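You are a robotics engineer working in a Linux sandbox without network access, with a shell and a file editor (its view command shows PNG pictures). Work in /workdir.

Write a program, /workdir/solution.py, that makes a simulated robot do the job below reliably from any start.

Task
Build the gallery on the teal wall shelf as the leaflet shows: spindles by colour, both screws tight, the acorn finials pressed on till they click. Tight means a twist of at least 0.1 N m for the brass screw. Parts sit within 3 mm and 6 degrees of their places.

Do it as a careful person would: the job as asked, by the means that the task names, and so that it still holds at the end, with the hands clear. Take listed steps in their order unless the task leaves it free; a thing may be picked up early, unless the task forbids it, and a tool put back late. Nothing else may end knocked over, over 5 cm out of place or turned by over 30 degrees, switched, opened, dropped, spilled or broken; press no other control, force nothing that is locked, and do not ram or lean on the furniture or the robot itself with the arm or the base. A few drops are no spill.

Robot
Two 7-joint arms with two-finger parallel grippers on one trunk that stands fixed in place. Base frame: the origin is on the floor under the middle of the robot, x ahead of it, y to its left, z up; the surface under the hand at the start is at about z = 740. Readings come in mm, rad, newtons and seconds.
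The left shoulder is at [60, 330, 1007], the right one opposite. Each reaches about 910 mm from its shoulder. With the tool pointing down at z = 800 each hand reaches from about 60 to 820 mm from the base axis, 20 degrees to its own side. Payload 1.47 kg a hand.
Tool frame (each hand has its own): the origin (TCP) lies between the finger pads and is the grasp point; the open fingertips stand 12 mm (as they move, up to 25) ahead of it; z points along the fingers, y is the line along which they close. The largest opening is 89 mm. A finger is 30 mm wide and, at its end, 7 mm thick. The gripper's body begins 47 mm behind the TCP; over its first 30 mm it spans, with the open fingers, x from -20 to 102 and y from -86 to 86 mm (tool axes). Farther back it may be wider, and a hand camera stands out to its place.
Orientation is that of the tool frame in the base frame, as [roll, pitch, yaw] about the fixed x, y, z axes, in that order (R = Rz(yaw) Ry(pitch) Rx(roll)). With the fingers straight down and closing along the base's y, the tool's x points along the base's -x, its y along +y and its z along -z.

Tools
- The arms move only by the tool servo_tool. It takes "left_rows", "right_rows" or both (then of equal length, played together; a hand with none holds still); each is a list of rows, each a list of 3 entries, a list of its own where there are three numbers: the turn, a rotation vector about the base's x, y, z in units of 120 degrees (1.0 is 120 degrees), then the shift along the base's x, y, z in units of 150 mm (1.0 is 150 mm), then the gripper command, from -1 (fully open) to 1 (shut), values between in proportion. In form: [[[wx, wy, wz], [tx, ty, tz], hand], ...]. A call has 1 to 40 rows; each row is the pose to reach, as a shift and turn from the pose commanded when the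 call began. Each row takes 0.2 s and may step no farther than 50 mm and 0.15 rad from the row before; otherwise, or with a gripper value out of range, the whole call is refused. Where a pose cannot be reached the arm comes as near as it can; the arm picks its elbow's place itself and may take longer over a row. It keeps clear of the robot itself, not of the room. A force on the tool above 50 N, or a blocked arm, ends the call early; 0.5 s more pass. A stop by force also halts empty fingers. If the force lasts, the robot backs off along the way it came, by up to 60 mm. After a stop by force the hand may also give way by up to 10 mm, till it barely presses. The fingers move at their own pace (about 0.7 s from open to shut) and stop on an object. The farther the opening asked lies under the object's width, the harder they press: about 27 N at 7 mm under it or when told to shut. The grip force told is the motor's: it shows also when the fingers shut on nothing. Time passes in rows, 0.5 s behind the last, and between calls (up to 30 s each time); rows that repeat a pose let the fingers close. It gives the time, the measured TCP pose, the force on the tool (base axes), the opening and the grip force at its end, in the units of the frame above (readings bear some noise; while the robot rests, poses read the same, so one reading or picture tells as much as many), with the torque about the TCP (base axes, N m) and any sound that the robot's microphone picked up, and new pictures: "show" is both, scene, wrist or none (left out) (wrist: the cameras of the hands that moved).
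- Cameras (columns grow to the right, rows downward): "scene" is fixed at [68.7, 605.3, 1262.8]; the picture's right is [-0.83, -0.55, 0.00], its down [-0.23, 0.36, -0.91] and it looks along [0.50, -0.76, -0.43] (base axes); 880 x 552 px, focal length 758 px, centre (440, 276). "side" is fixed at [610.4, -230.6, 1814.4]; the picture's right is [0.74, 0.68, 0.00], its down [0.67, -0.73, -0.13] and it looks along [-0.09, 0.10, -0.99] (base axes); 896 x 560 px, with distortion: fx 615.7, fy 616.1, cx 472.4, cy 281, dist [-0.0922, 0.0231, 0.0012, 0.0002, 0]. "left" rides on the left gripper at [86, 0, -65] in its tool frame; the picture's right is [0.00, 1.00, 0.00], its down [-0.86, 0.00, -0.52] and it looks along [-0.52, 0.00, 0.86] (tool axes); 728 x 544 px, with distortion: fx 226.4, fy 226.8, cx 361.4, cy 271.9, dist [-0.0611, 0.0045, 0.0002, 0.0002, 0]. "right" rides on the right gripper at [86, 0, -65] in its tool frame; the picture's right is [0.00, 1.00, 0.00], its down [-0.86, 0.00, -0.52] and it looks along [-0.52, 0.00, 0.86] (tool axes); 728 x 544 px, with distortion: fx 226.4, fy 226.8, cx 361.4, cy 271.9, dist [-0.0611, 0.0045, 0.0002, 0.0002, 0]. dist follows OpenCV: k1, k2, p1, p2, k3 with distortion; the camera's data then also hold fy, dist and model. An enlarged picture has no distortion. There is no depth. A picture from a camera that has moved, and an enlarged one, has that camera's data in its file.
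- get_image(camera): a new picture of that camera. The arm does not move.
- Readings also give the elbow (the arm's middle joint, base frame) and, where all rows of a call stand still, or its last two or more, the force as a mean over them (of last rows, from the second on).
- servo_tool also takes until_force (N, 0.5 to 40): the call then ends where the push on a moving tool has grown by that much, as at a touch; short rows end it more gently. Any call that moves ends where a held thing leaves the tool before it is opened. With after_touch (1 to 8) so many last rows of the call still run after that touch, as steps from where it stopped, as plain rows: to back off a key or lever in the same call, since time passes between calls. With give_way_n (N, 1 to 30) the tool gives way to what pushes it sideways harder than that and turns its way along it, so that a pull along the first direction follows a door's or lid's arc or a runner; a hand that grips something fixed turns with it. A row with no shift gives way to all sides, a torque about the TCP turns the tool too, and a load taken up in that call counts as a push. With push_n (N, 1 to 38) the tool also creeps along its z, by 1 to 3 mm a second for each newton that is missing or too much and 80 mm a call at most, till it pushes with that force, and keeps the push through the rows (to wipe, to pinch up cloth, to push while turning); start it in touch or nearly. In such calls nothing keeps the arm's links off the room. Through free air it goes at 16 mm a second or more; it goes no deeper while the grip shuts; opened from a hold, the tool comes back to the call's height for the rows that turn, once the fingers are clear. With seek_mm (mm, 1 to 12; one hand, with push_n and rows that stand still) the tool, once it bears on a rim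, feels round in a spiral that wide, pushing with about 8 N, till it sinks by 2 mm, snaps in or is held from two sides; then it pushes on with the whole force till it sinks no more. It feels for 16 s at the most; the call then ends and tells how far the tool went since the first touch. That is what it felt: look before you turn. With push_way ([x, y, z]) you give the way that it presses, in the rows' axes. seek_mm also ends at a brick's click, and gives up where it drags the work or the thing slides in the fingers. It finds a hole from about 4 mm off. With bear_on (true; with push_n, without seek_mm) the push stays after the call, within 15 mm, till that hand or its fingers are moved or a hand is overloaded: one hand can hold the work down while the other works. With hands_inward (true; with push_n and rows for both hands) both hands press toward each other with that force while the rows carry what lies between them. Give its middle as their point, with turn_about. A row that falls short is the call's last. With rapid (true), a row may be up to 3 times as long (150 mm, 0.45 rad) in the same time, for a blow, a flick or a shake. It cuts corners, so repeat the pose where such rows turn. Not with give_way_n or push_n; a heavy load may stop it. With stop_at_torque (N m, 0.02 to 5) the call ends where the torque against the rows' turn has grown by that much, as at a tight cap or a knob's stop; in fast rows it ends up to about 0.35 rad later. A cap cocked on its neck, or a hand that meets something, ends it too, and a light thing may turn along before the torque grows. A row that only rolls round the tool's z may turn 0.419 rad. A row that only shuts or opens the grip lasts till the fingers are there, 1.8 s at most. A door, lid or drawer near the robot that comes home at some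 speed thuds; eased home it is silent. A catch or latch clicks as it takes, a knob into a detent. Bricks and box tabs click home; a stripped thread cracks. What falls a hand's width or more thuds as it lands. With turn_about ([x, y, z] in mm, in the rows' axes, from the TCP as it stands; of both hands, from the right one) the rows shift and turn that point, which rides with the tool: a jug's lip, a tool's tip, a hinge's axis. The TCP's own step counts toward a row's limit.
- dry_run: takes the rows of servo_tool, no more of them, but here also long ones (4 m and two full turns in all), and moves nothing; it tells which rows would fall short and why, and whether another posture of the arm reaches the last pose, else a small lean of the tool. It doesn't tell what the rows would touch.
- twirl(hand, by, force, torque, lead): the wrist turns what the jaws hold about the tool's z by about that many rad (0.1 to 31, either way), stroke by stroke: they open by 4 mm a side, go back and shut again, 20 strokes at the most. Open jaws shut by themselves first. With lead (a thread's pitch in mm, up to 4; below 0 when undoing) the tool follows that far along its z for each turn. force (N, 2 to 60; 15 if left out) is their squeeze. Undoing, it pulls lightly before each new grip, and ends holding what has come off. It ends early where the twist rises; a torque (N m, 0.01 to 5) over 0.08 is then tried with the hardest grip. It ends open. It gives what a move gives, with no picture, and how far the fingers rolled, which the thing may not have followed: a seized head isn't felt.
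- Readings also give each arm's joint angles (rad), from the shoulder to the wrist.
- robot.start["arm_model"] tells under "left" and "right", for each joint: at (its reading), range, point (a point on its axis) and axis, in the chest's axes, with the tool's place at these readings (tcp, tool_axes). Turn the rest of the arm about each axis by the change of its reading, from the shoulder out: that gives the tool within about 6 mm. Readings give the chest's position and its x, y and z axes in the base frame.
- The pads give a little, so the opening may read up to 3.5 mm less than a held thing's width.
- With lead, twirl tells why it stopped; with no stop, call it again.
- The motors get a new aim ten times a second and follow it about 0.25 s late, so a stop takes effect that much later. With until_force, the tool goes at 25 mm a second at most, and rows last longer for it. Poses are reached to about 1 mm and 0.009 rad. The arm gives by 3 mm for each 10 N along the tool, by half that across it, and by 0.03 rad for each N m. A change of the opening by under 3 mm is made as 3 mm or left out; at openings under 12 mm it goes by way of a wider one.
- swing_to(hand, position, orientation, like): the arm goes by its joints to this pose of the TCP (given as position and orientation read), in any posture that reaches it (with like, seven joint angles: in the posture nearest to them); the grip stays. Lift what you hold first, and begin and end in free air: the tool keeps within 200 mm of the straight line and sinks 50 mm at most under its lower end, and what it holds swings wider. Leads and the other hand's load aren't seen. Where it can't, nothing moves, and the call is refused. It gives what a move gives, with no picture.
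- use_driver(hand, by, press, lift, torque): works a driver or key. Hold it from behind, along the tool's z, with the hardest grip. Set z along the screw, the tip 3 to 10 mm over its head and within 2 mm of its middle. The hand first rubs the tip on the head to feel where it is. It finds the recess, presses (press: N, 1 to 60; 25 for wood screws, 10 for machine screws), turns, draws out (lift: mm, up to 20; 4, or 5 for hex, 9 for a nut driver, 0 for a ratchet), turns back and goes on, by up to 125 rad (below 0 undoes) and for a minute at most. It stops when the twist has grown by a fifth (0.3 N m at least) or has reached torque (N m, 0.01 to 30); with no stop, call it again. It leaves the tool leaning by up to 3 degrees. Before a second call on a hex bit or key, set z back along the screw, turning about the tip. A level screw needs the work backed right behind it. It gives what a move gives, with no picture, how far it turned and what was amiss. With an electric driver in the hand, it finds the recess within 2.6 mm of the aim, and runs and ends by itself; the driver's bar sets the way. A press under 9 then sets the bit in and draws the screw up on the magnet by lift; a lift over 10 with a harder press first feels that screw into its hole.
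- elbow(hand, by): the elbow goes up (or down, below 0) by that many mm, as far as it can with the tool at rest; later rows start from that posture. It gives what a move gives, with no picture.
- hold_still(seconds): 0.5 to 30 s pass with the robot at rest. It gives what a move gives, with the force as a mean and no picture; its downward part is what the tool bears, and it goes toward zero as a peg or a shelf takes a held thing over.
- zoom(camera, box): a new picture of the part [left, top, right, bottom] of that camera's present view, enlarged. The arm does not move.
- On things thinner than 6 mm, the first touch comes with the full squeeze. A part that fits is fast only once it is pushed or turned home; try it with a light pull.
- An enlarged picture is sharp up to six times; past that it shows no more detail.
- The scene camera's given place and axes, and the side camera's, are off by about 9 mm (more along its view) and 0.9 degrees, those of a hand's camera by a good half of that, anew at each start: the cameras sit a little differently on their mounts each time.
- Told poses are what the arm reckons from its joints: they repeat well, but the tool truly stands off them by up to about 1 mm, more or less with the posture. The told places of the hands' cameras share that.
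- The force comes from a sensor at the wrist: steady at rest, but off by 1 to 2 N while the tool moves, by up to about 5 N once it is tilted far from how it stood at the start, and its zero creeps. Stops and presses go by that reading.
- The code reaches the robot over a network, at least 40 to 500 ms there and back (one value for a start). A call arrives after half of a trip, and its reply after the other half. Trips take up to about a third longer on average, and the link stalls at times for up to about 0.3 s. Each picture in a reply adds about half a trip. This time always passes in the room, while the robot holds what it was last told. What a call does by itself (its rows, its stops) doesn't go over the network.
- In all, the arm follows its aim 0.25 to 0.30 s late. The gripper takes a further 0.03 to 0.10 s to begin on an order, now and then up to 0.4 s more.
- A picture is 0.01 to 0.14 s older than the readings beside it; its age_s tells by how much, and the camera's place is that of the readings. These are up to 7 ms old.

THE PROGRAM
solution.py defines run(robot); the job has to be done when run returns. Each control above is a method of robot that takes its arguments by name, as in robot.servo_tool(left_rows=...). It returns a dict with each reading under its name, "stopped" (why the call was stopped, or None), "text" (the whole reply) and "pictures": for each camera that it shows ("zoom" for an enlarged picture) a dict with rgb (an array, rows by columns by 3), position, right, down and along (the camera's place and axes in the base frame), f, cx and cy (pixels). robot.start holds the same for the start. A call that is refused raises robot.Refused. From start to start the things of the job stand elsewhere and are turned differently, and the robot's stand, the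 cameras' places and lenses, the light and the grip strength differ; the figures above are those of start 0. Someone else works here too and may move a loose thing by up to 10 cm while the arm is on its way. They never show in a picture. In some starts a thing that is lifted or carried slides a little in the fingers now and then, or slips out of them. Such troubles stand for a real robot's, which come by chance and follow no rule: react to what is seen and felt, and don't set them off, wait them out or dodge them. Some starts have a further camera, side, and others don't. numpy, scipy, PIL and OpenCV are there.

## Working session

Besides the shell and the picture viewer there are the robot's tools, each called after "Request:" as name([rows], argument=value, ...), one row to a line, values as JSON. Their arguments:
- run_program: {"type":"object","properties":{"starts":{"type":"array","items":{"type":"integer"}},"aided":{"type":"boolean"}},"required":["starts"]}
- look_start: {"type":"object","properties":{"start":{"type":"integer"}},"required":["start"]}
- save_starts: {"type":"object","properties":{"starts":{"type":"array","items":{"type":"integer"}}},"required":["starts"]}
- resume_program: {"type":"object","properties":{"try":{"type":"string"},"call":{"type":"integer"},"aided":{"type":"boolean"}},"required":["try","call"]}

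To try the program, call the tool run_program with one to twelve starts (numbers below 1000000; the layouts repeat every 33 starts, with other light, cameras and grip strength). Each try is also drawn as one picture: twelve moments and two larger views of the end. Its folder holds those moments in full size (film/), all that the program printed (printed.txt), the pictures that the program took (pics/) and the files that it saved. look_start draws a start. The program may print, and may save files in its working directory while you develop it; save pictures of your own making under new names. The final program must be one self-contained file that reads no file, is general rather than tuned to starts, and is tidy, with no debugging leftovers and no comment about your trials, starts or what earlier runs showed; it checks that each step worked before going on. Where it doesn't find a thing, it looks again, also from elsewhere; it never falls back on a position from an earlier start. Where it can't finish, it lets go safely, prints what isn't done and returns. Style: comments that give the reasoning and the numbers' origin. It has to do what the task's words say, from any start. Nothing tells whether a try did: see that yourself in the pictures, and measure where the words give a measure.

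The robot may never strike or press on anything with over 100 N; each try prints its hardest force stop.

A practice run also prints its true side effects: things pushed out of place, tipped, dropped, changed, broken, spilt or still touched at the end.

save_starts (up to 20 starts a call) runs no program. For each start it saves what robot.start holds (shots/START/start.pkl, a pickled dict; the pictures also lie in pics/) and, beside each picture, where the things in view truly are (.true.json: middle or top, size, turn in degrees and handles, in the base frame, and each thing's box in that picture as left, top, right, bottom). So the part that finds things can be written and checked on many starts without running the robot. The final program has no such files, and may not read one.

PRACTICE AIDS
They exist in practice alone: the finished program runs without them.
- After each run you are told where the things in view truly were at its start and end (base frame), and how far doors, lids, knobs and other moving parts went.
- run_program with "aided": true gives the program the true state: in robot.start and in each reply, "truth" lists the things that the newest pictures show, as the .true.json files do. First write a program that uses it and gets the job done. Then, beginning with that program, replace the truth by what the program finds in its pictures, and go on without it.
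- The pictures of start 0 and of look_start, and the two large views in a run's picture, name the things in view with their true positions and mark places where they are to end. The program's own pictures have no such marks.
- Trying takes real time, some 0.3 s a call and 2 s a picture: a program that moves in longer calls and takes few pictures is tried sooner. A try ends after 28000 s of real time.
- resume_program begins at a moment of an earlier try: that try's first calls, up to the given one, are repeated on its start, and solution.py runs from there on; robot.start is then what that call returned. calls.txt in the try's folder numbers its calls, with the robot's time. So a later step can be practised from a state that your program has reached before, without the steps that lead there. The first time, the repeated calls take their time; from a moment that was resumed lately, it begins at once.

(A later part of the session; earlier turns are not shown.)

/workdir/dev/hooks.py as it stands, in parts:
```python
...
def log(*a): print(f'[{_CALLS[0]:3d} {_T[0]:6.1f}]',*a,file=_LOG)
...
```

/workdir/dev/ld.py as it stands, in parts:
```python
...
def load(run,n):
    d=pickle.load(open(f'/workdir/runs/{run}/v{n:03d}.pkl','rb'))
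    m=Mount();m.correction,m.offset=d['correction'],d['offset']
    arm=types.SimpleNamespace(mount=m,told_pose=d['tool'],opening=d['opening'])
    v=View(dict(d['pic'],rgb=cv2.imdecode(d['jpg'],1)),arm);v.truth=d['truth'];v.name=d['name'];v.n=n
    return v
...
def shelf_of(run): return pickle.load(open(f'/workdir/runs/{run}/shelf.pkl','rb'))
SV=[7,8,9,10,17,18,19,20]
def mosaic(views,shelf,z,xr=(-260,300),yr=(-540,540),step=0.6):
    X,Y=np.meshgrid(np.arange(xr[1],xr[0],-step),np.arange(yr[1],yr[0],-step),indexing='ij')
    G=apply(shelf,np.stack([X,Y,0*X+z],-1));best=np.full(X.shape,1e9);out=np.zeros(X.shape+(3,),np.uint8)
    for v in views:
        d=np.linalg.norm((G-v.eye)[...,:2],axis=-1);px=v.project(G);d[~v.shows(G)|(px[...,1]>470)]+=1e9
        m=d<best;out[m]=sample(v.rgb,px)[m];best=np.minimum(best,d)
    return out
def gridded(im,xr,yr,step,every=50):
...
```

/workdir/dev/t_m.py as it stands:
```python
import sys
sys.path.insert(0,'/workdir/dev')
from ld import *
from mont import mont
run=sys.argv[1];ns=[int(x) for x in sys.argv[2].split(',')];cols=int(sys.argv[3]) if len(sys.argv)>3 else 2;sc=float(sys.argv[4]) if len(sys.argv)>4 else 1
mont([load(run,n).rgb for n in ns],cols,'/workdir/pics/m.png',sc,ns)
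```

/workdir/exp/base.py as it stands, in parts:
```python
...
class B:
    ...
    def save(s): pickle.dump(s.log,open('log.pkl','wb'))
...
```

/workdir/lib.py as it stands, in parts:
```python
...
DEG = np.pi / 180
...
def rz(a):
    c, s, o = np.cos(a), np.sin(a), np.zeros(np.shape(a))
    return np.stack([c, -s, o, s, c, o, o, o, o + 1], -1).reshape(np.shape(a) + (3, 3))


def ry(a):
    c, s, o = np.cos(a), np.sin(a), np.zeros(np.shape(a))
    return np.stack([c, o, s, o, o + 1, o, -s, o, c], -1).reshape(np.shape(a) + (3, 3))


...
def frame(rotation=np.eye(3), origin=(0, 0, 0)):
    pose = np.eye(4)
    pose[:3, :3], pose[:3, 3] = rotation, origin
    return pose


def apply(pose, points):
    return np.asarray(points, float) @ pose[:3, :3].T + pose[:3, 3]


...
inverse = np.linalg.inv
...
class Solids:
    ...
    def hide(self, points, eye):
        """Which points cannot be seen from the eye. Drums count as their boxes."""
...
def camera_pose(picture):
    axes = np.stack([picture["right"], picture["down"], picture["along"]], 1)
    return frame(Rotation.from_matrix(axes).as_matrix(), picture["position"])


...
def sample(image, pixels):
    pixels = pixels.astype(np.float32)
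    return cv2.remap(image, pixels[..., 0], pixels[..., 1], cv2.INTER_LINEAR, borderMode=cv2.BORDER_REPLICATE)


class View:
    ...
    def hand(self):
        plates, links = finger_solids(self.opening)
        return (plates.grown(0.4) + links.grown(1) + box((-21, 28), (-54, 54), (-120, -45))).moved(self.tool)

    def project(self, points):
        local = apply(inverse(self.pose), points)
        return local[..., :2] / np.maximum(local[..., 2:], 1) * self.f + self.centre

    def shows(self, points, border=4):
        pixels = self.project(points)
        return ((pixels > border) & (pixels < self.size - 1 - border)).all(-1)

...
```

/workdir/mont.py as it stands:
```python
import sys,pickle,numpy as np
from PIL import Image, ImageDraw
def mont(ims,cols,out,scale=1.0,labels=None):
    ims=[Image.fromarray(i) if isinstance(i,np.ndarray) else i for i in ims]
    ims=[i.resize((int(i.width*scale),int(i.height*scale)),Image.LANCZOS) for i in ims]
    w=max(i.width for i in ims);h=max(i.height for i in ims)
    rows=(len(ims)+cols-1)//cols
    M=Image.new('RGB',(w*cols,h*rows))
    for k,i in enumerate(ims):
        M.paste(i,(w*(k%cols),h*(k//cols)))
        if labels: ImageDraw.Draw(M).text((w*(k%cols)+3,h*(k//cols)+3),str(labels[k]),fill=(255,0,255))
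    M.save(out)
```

```bash
cd /workdir && cat tr.py; python3 - <<'E'
import sys
sys.path.insert(0,'/workdir/dev')
from ld import *
v=load('009_start9',7)
print(type(v.truth)); 
for t in (v.truth if isinstance(v.truth,list) else [v.truth])[:20]: print(str(t)[:300])
E
```

```text
import json,glob
def truth(i):
    T={}
    for f in glob.glob(f'/workdir/shots/{i}/pics/*.true.json'):
        for t in json.load(open(f))['things']:
            T[(t['name'],tuple(t.get('centre',t.get('top'))))]=t
    return sorted(T.values(),key=lambda t:(t['name'],t['centre'][1]))
<class 'list'>
{'name': 'china ferrule', 'centre': [444.0, -336.0, 752.0], 'size': [22.0, 21.0, 14.0], 'yaw': 37.0, 'tilt': 43, 'foot_top_z': [737.0, 768.0]}
{'name': 'blue spindle', 'centre': [515.0, 367.0, 796.0], 'size': [18.0, 18.0, 91.0], 'yaw': -90.0, 'tilt': 0, 'foot_top_z': [751.0, 842.0]}
{'name': 'china ferrule', 'centre': [534.0, -298.0, 756.0], 'size': [22.0, 21.0, 14.0], 'yaw': -140.0, 'tilt': 0, 'foot_top_z': [749.0, 763.0]}
{'name': 'orange spindle', 'centre': [585.0, 397.0, 796.0], 'size': [18.0, 18.0, 91.0], 'yaw': -90.0, 'tilt': 0, 'foot_top_z': [751.0, 842.0]}
{'name': 'china ferrule', 'centre': [673.0, -191.0, 756.0], 'size': [22.0, 21.0, 14.0], 'yaw': 130.0, 'tilt': 0, 'foot_top_z': [749.0, 763.0]}
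{'name': 'yellow spindle', 'centre': [515.0, 422.0, 796.0], 'size': [18.0, 18.0, 91.0], 'yaw': -90.0, 'tilt': 0, 'foot_top_z': [751.0, 842.0]}
{'name': 'china ferrule', 'centre': [556.0, 63.0, 756.0], 'size': [22.0, 21.0, 14.0], 'yaw': 77.0, 'tilt': 0, 'foot_top_z': [749.0, 763.0]}
{'name': 'orange spindle', 'centre': [515.0, 312.0, 796.0], 'size': [18.0, 18.0, 91.0], 'yaw': -90.0, 'tilt': 0, 'foot_top_z': [751.0, 842.0]}
{'name': 'china ferrule', 'centre': [514.0, -15.0, 756.0], 'size': [22.0, 21.0, 14.0], 'yaw': 134.0, 'tilt': 0, 'foot_top_z': [749.0, 763.0]}
{'name': 'blue spindle', 'centre': [585.0, 342.0, 796.0], 'size': [18.0, 18.0, 91.0], 'yaw': -90.0, 'tilt': 0, 'foot_top_z': [751.0, 842.0]}
{'name': 'oak gallery rail', 'centre': [473.0, 86.0, 757.0], 'size': [304.0, 24.0, 16.0], 'yaw': -90.0, 'tilt': 0, 'foot_top_z': [749.0, 765.0]}
{'name': 'square post', 'centre': [553.0, 459.0, 791.0], 'size': [22.0, 22.0, 85.0], 'yaw': 13.0, 'tilt': 0, 'foot_top_z': [749.0, 834.0]}
{'name': 'square post', 'centre': [632.0, 288.0, 791.0], 'size': [22.0, 22.0, 85.0], 'yaw': -136.0, 'tilt': 0, 'foot_top_z': [749.0, 834.0]}
{'name': 'brass screw', 'centre': [764.0, -161.0, 744.0], 'size': [11.0, 11.0, 27.0], 'yaw': -157.0, 'tilt': 83, 'foot_top_z': [736.0, 752.0]}
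{'name': 'acorn finial', 'centre': [605.0, -263.0, 763.0], 'size': [21.0, 20.0, 29.0], 'yaw': -90.0, 'tilt': 0, 'foot_top_z': [749.0, 778.0]}
{'name': 'brass screw', 'centre': [620.0, -198.0, 762.0], 'size': [11.0, 11.0, 27.0], 'yaw': -90.0, 'tilt': 0, 'foot_top_z': [749.0, 776.0]}
```

```bash
cd /workdir && cat > dev/t3.py <<'E'
import sys
sys.path.insert(0,'/workdir/dev')
from ld import *
from PIL import Image,ImageDraw
runs=['009_start%d'%i for i in(0,1,2,7,8,9,10,11,12,14,15,18)]
rows=[]
def col(v,P):
    return np.median(sample(v.rgb,v.project(P)[None])[0],0)+.5
rng=np.random.default_rng(0)
for run in runs:
    S=shelf_of(run)
    for n in SV:
        v=load(run,n)
        G=apply(S,np.c_[rng.uniform(-185,140,3000),rng.uniform(-398,398,3000),np.full(3000,-20)])
        L=apply(inverse(S),G);k=v.shows(G)&~((np.abs(L[:,1])<185)&(L[:,0]>-60)&(L[:,0]<115))
        ref=col(v,G[k]);rows.append(('board',ref,ref,run,n))
        G=apply(S,np.c_[rng.uniform(-210,250,3000),rng.uniform(-470,470,3000),np.full(3000,-29)])
        L=apply(inverse(S),G);k=v.shows(G)&~((np.abs(L[:,1])<405)&(L[:,0]>-190)&(L[:,0]<145))
        if k.sum()>20: rows.append(('table',col(v,G[k]),ref,run,n))
        G=apply(S,np.c_[rng.uniform(20,60,300),rng.uniform(-150,150,300),np.zeros(300)]);k=v.shows(G)
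        if k.sum()>20: rows.append(('teal',col(v,G[k]),ref,run,n))
        for t in v.truth:
            c=np.array(t['centre']);r=8 if 'ferr' in t['name'] else 1.5 if 'screw' in t['name'] else 4
            P=c+(rz(np.arange(20)*.314)[:,:,0]*r)+(0,0,5*('ferr' in t['name']))
            if v.shows(P,20).all() and not v.hand.hide(P,v.eye).any(): rows.append((t['name'],col(v,P),ref,run,n))
pickle.dump(rows,open('pics/cols.pkl','wb'))
names=sorted(set(r[0] for r in rows))
for nm in names:
    C=np.array([r[1] for r in rows if r[0]==nm]);R=np.array([r[2] for r in rows if r[0]==nm])
    f=lambda C:np.stack([np.log(C[:,0]/C[:,1]),np.log(C[:,2]/C[:,1]),np.log(C[:,1])],1)
    a=f(C);b=a-f(R)
    print(f'{nm:18s}{len(C):4d}','rgb',np.median(C,0).round(),' abs',*[np.percentile(a[:,i],[2,50,98]) for i in(0,1)],' rel',*[np.percentile(b[:,i],[2,50,98]) for i in(0,1,2)])
E
python3 dev/t3.py
```

```text
acorn finial        25 rgb [249. 239. 196.]  abs [-0.    0.04  0.1 ] [-0.29 -0.18 -0.04]  rel [-0.22 -0.15 -0.1 ] [0.08 0.14 0.28] [0.11 0.33 0.45]
blue spindle        39 rgb [40. 42. 53.]  abs [-0.21 -0.07  0.05] [-0.01  0.23  0.37]  rel [-0.4  -0.29 -0.14] [0.37 0.58 0.71] [-1.45 -1.21 -0.46]
board               96 rgb [186. 152. 108.]  abs [0.14 0.2  0.27] [-0.41 -0.34 -0.26]  rel [0. 0. 0.] [0. 0. 0.] [0. 0. 0.]
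brass screw         73 rgb [136.  96.  33.]  abs [0.15 0.33 0.46] [-1.45 -1.01 -0.41]  rel [-0.07  0.13  0.22] [-1.08 -0.71 -0.08] [-1.01 -0.55 -0.14]
china ferrule      123 rgb [254. 252. 250.]  abs [-0.03  0.    0.04] [-0.07 -0.01  0.01]  rel [-0.25 -0.2  -0.15] [0.25 0.32 0.4 ] [0.18 0.4  0.63]
oak gallery rail    30 rgb [212. 152.  98.]  abs [0.25 0.32 0.43] [-0.62 -0.47 -0.32]  rel [0.04 0.11 0.19] [-0.22 -0.11  0.03] [-0.27 -0.01  0.18]
orange spindle      48 rgb [169.  97.  63.]  abs [0.31 0.56 0.69] [-0.51 -0.4  -0.29]  rel [0.11 0.36 0.46] [-0.13 -0.06  0.07] [-0.82 -0.34  0.1 ]
square post         47 rgb [218. 206. 166.]  abs [-0.    0.06  0.17] [-0.35 -0.22 -0.14]  rel [-0.25 -0.15 -0.04] [0.01 0.13 0.22] [-0.27  0.36  0.58]
table               96 rgb [160. 154. 148.]  abs [-0.04  0.01  0.08] [-0.13 -0.05  0.02]  rel [-0.22 -0.19 -0.16] [0.25 0.29 0.32] [-0.08  0.04  0.15]
teal                72 rgb [ 90. 180. 185.]  abs [-0.86 -0.73 -0.61] [-0.03  0.03  0.11]  rel [-1.06 -0.93 -0.83] [0.34 0.37 0.42] [0.03 0.17 0.35]
yellow spindle      12 rgb [201. 157.  60.]  abs [0.21 0.26 0.3 ] [-1.2  -0.98 -0.64]  rel [0.01 0.05 0.07] [-0.8  -0.64 -0.28] [0.04 0.12 0.19]
```

```bash
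cd /workdir && python3 dev/t_m.py 009_start8 0,3,12,16 2 0.9
```

```text
(no output)
```

View /workdir/pics/m.png

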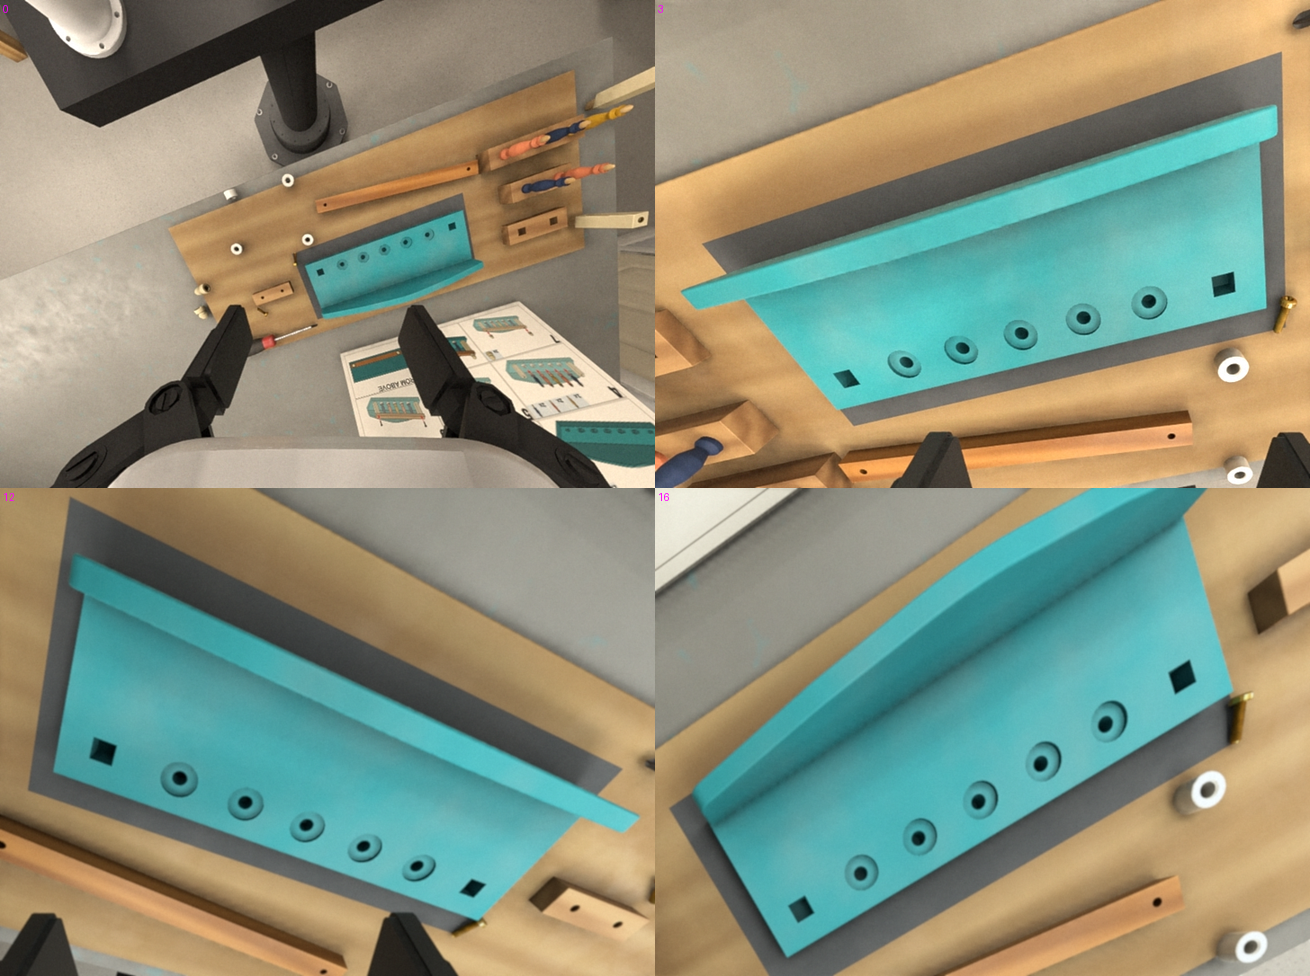

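View /workdir/start0/pics/000_scene.png

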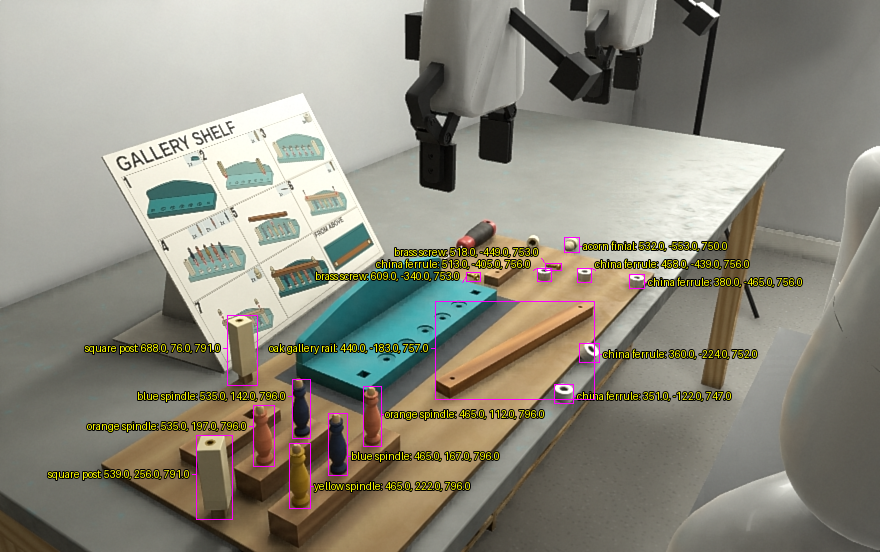

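```bash
cd /workdir && cat > dev/t4.py <<'E'
import sys
sys.path.insert(0,'/workdir/dev')
from ld import *
from mont import mont
from PIL import Image
ims=[]
for i in range(20):
    im=Image.open(glob.glob(f'shots/{i}/pics/*scene.png')[0]).convert('RGB')
    ims.append(im)
mont(ims,5,'pics/m.png',.45,list(range(20)))
E
python3 dev/t4.py
```

```text
(no output)
```

View /workdir/pics/m.png

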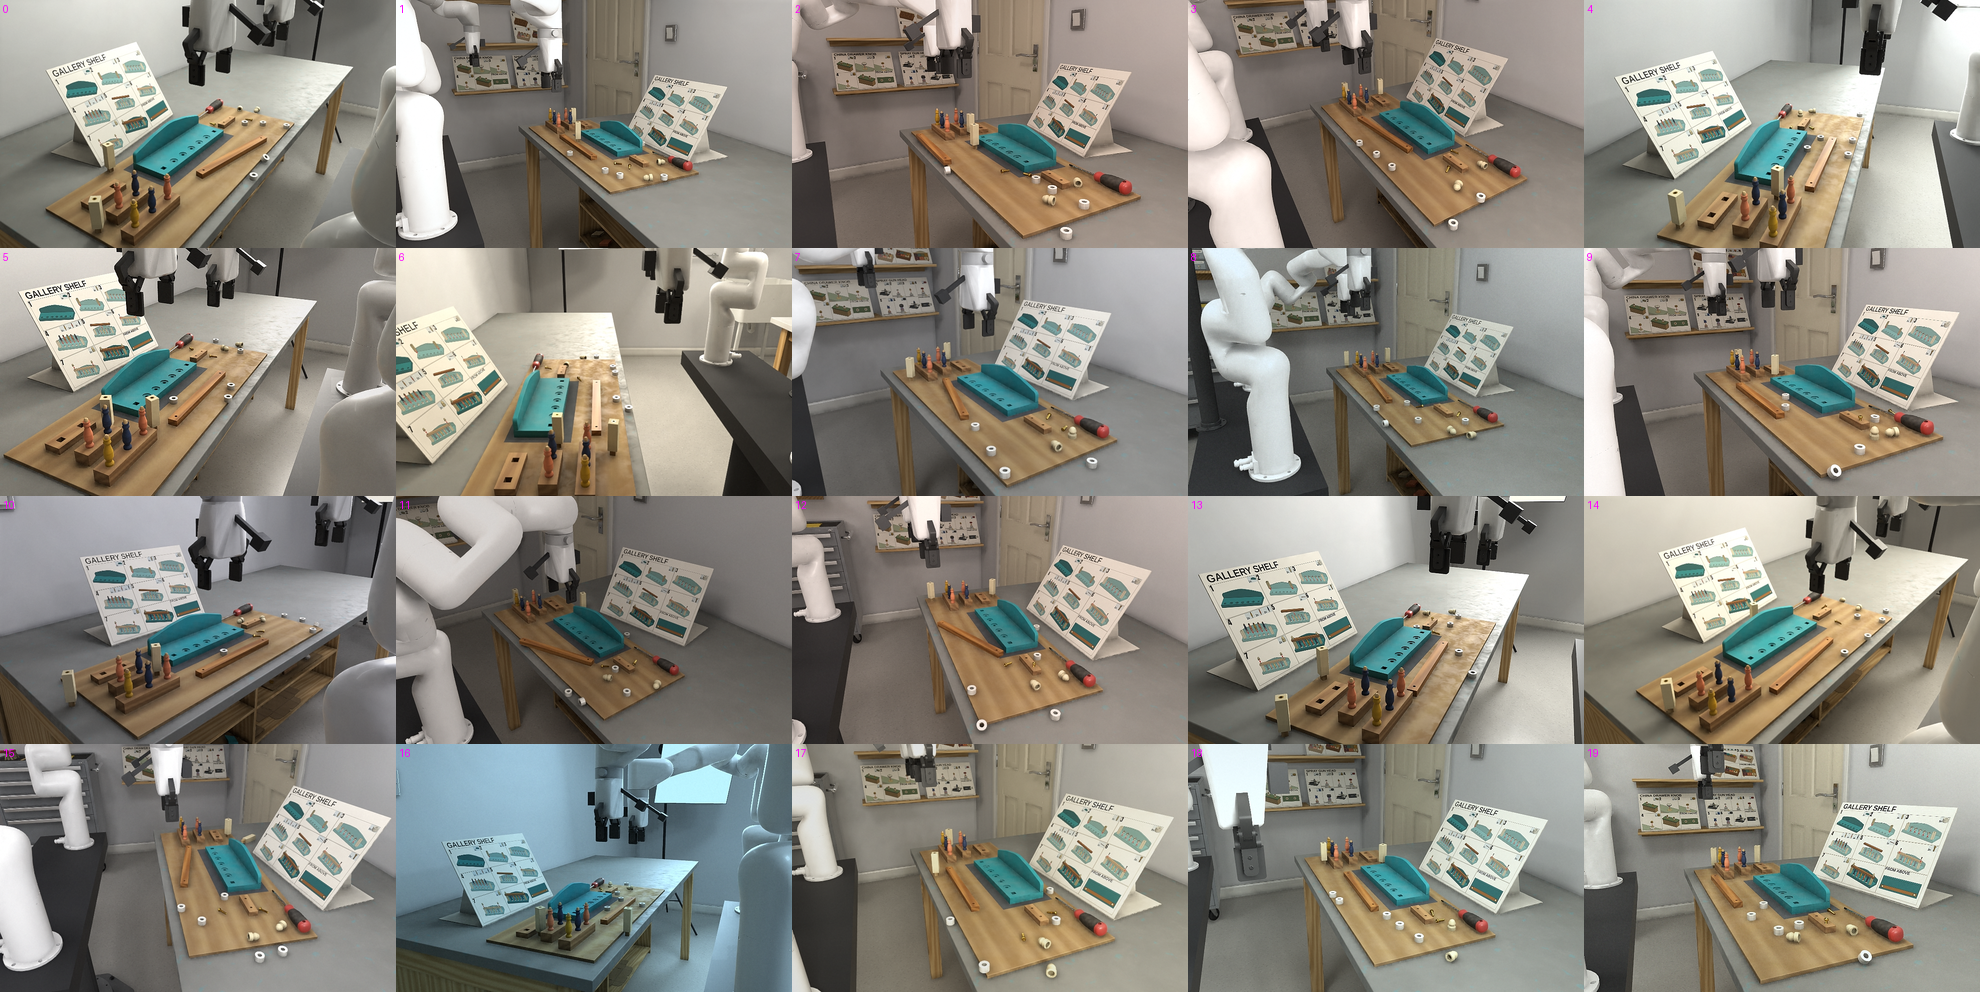

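```bash
cd /workdir && cat > dev/t4.py <<'E'
import sys
sys.path.insert(0,'/workdir/dev')
from ld import *
from mont import mont
from PIL import Image
ims=[]
for i in (16,4,6,13):
    for c in('left','right'): ims.append(np.array(Image.open(glob.glob(f'shots/{i}/pics/*{c}.png')[0]).convert('RGB').resize((364,272))))
for i in (0,1,2,7,8,9,10,11,12,14,15,18):
    ims.append(cv2.resize(load('009_start%d'%i,3).rgb,(364,272)) if 0 else cv2.resize(np.rot90(load('009_start%d'%i,0).rgb[272:,300:],2),(364,272)))
mont(ims,5,'pics/m.png',1)
E
python3 dev/t4.py
```

```text
(no output)
```

View /workdir/pics/m.png

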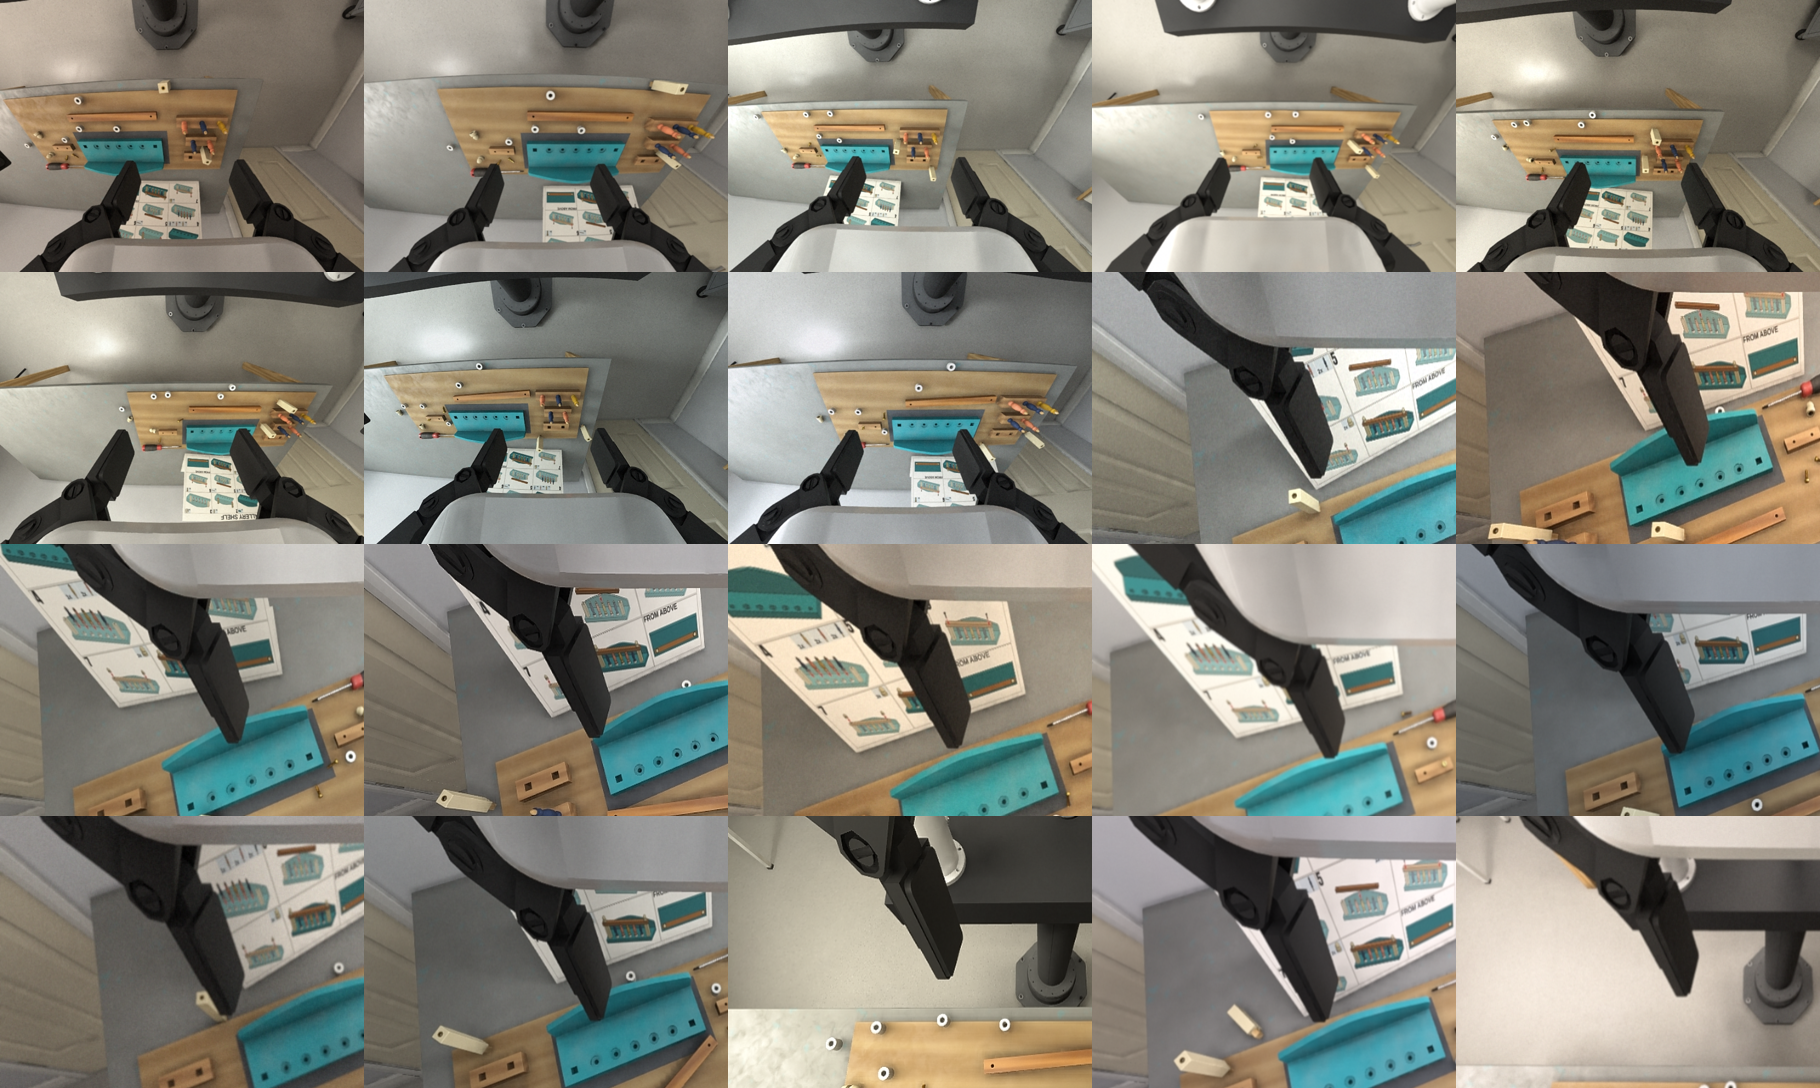

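```bash
cd /workdir && cat > dev/t5.py <<'E'
import sys
sys.path.insert(0,'/workdir/dev')
from ld import *
rng=np.random.default_rng(0)
for i in (0,8,10,12,14):
    run='009_start%d'%i;S=shelf_of(run);U=[]
    for n in range(21):
        v=load(run,n)
        G=apply(S,np.c_[rng.uniform(-185,140,3000),rng.uniform(-398,398,3000),np.full(3000,-20)])
        L=apply(inverse(S),G);k=v.shows(G)&~((np.abs(L[:,1])<185)&(L[:,0]>-60)&(L[:,0]<115))&~v.hand.hide(G,v.eye)
        C=np.median(sample(v.rgb,v.project(G[k])[None])[0],0);U.append([np.log(C[0]/C[1])*100,np.log(C[2]/C[1])*100,C[1],v.rgb.mean()])
    print(i);print(np.array(U).T.round().astype(int))
E
python3 dev/t5.py
```

```text
0
[[ 18  16  17  18  16  13  14  16  16  17  16  16  18  19  17  16  17  19  21  18  19]
 [-32 -28 -31 -34 -33 -30 -31 -30 -29 -28 -29 -30 -31 -37 -26 -36 -33 -32 -37 -34 -33]
 [144 160 166 174 162 169 166 188 185 186 207 173 161 150 151 152 154 166 147 151 149]
 [135 151 149 173 159 157 147 158 166 189 197 156 148 143 143 147 142 148 157 133 125]]
8
[[ 27  26  26  26  23  25  25  25  25  24  24  18  21  21  15  18  19  21  22  22  23]
 [-43 -38 -42 -44 -42 -43 -45 -41 -41 -41 -41 -34 -36 -37 -30 -39 -37 -40 -39 -39 -38]
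 [128 121 152 159 148 143 150 173 158 167 167 138 153 139 120 133 156 131 129 122 131]
 [130 110 132 144 135 129 137 149 141 169 166 117 128 126 113 123 138 118 130 117 123]]
10
[[ 17  16  14  17  13  15  10  16  14  15  15  11  17  16  12  18  15  18  18  19  19]
 [-27 -21 -27 -31 -29 -27 -27 -26 -24 -26 -26 -20 -25 -26 -12 -26 -22 -28 -27 -27 -27]
 [111 122 135 115 134 122 123 137 152 136 146 188 186 170 155 162 197 166 150 146 161]
 [109 115 117 107 130 112 109 123 135 140 153 162 159 158 158 149 173 150 153 142 146]]
12
[[ 20  18  18  19  18  15  18  19  18  20  18  17  19  20  16  20  17  21  20  21  22]
 [-34 -28 -32 -35 -33 -31 -34 -32 -32 -33 -31 -28 -32 -33 -25 -32 -30 -33 -35 -35 -34]
 [110 124 140 134 134 152 144 150 153 133 160 167 152 148 127 142 153 153 129 116 127]
 [110 113 120 118 125 130 125 136 138 139 163 143 129 132 121 129 135 137 123 108 117]]
14
[[ 21  21  21  22  20  18  20  20  21  20  20  16  19  19  17  19  17  21  19  20  20]
 [-42 -42 -44 -44 -35 -41 -44 -40 -40 -41 -39 -37 -39 -41 -32 -40 -37 -41 -42 -42 -41]
 [151 138 142 140 150 160 145 183 161 164 181 176 159 163 156 170 198 172 155 141 151]
 [132 134 133 117 132 144 129 153 145 167 175 152 137 148 148 158 160 154 150 121 126]]
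```

```bash
cd /workdir && cat > dev/t5.py <<'E'
import sys
sys.path.insert(0,'/workdir/dev')
from ld import *
rows=pickle.load(open('pics/cols.pkl','rb'))
f=lambda C:np.stack([np.log((C[...,0]+4.)/(C[...,1]+4.)),np.log((C[...,2]+4.)/(C[...,1]+4.))],-1)
D=[]
for i in (0,1,2,7,8,9,10,11,12,14,15,18):
    st=pickle.load(open(f'shots/{i}/start.pkl','rb'))
    for cam,ns in(('right',SV[:4]),('left',SV[4:])):
        c=f(st['pictures'][cam]['rgb'].astype(float));t0=np.median(c.reshape(-1,2),0);t1=np.median(c[500:,250:480].reshape(-1,2),0)
        g=lambda nm:np.median([f(r[1]) for r in rows if r[0]==nm and r[3]=='009_start%d'%i and r[4] in ns],0)
        D.append(np.r_[g('board'),g('board')-t0,g('board')-t1,g('board')-g('table')])
D=np.array(D);print(D.mean(0));print(D.std(0)*100);print(np.abs(D-D.mean(0)).max(0))
for i in range(20):
    st=pickle.load(open(f'shots/{i}/start.pkl','rb'))
    print(i,[(np.median(f(p['rgb'].astype(float)).reshape(-1,2),0)*100).round().tolist() for c,p in st['pictures'].items()],end='; ')
E
python3 dev/t5.py
```

```text
[ 0.2  -0.33  0.17 -0.28  0.18 -0.3   0.19 -0.28]
[2.58 4.36 0.76 1.2  1.06 1.5  0.83 1.24]
[0.06 0.08 0.02 0.02 0.02 0.03 0.02 0.03]
0 [[1.0, -7.0], [-0.0, -2.0], [1.0, -5.0], [-1.0, -4.0]]; 1 [[3.0, -5.0], [10.0, -11.0], [6.0, -10.0], [7.0, -8.0]]; 2 [[10.0, -7.0], [2.0, -5.0], [7.0, -8.0], [7.0, -9.0]]; 3 [[7.0, -6.0], [6.0, -5.0], [6.0, -8.0], [2.0, -5.0]]; 4 [[-1.0, -5.0], [3.0, -8.0], [0.0, -6.0], [1.0, -7.0]]; 5 [[4.0, -7.0], [-3.0, -5.0], [2.0, -6.0], [8.0, -11.0]]; 6 [[5.0, -10.0], [3.0, -9.0], [5.0, -12.0], [7.0, -12.0]]; 7 [[1.0, -2.0], [2.0, -2.0], [3.0, -3.0], [2.0, -3.0]]; 8 [[-2.0, -3.0], [8.0, -12.0], [3.0, -8.0], [5.0, -9.0]]; 9 [[5.0, -6.0], [4.0, -5.0], [5.0, -9.0], [5.0, -5.0]]; 10 [[1.0, 1.0], [-2.0, 2.0], [1.0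, 1.0], [0.0, 0.0]]; 11 [[4.0, -5.0], [4.0, -4.0], [2.0, -3.0], [2.0, -4.0]]; 12 [[7.0, -6.0], [1.0, -2.0], [2.0, -4.0], [5.0, -6.0]]; 13 [[1.0, -5.0], [-2.0, -1.0], [-3.0, -3.0], [-4.0, -2.0]]; 14 [[4.0, -11.0], [3.0, -11.0], [2.0, -10.0], [6.0, -14.0]]; 15 [[1.0, -2.0], [4.0, 0.0], [1.0, -2.0], [1.0, -1.0]]; 16 [[-21.0, 8.0], [3.0, -6.0], [8.0, -10.0], [1.0, -4.0]]; 17 [[3.0, -9.0], [5.0, -9.0], [4.0, -9.0], [-1.0, -7.0]]; 18 [[-2.0, -5.0], [6.0, -6.0], [3.0, -6.0], [3.0, -8.0]]; 19 [[0.0, -6.0], [4.0, -7.0], [8.0, -9.0], [1.0, -5.0]]; 
```

```bash
cd /workdir && cat > dev/t6.py <<'E'
import sys
sys.path.insert(0,'/workdir/dev')
from ld import *
from scipy.optimize import least_squares
st=pickle.load(open('shots/0/start.pkl','rb'));p=st['pictures']['scene'];C=camera_pose(p)
def proj(P):
    l=apply(inverse(C),P);return l[:,:2]/l[:,2:]*p['f']+(p['cx'],p['cy'])
def pts(x):
    T=frame(rz(x[2])@ry(x[3]),(x[0],x[1],740));return apply(T,[(0,x[4]/2,x[5]),(0,-x[4]/2,x[5]),(0,-x[4]/2,0),(0,x[4]/2,0)])
r=least_squares(lambda x:(proj(pts(x))-[(102,156),(303,93),(386,253),(228,378)]).ravel(),[750,-100,0,.6,420,350]);print(r.x,r.x[3]/DEG,r.fun)
# driver close-up
from PIL import Image
run='009_start8';S=shelf_of(run);vs=[load(run,9)]
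xr,yr=(90,145),(-400,-170)
Image.fromarray(gridded(mosaic(vs,S,-7,xr,yr,.15),xr,yr,.15,10)).save('pics/m.png')
E
python3 dev/t6.py
```

```text
[ 773.45 -135.58    0.16    0.5   425.36  304.62] 28.522031043040254 [-0.08  1.68 -0.   -2.22  0.09  1.31  0.02 -1.04]
```

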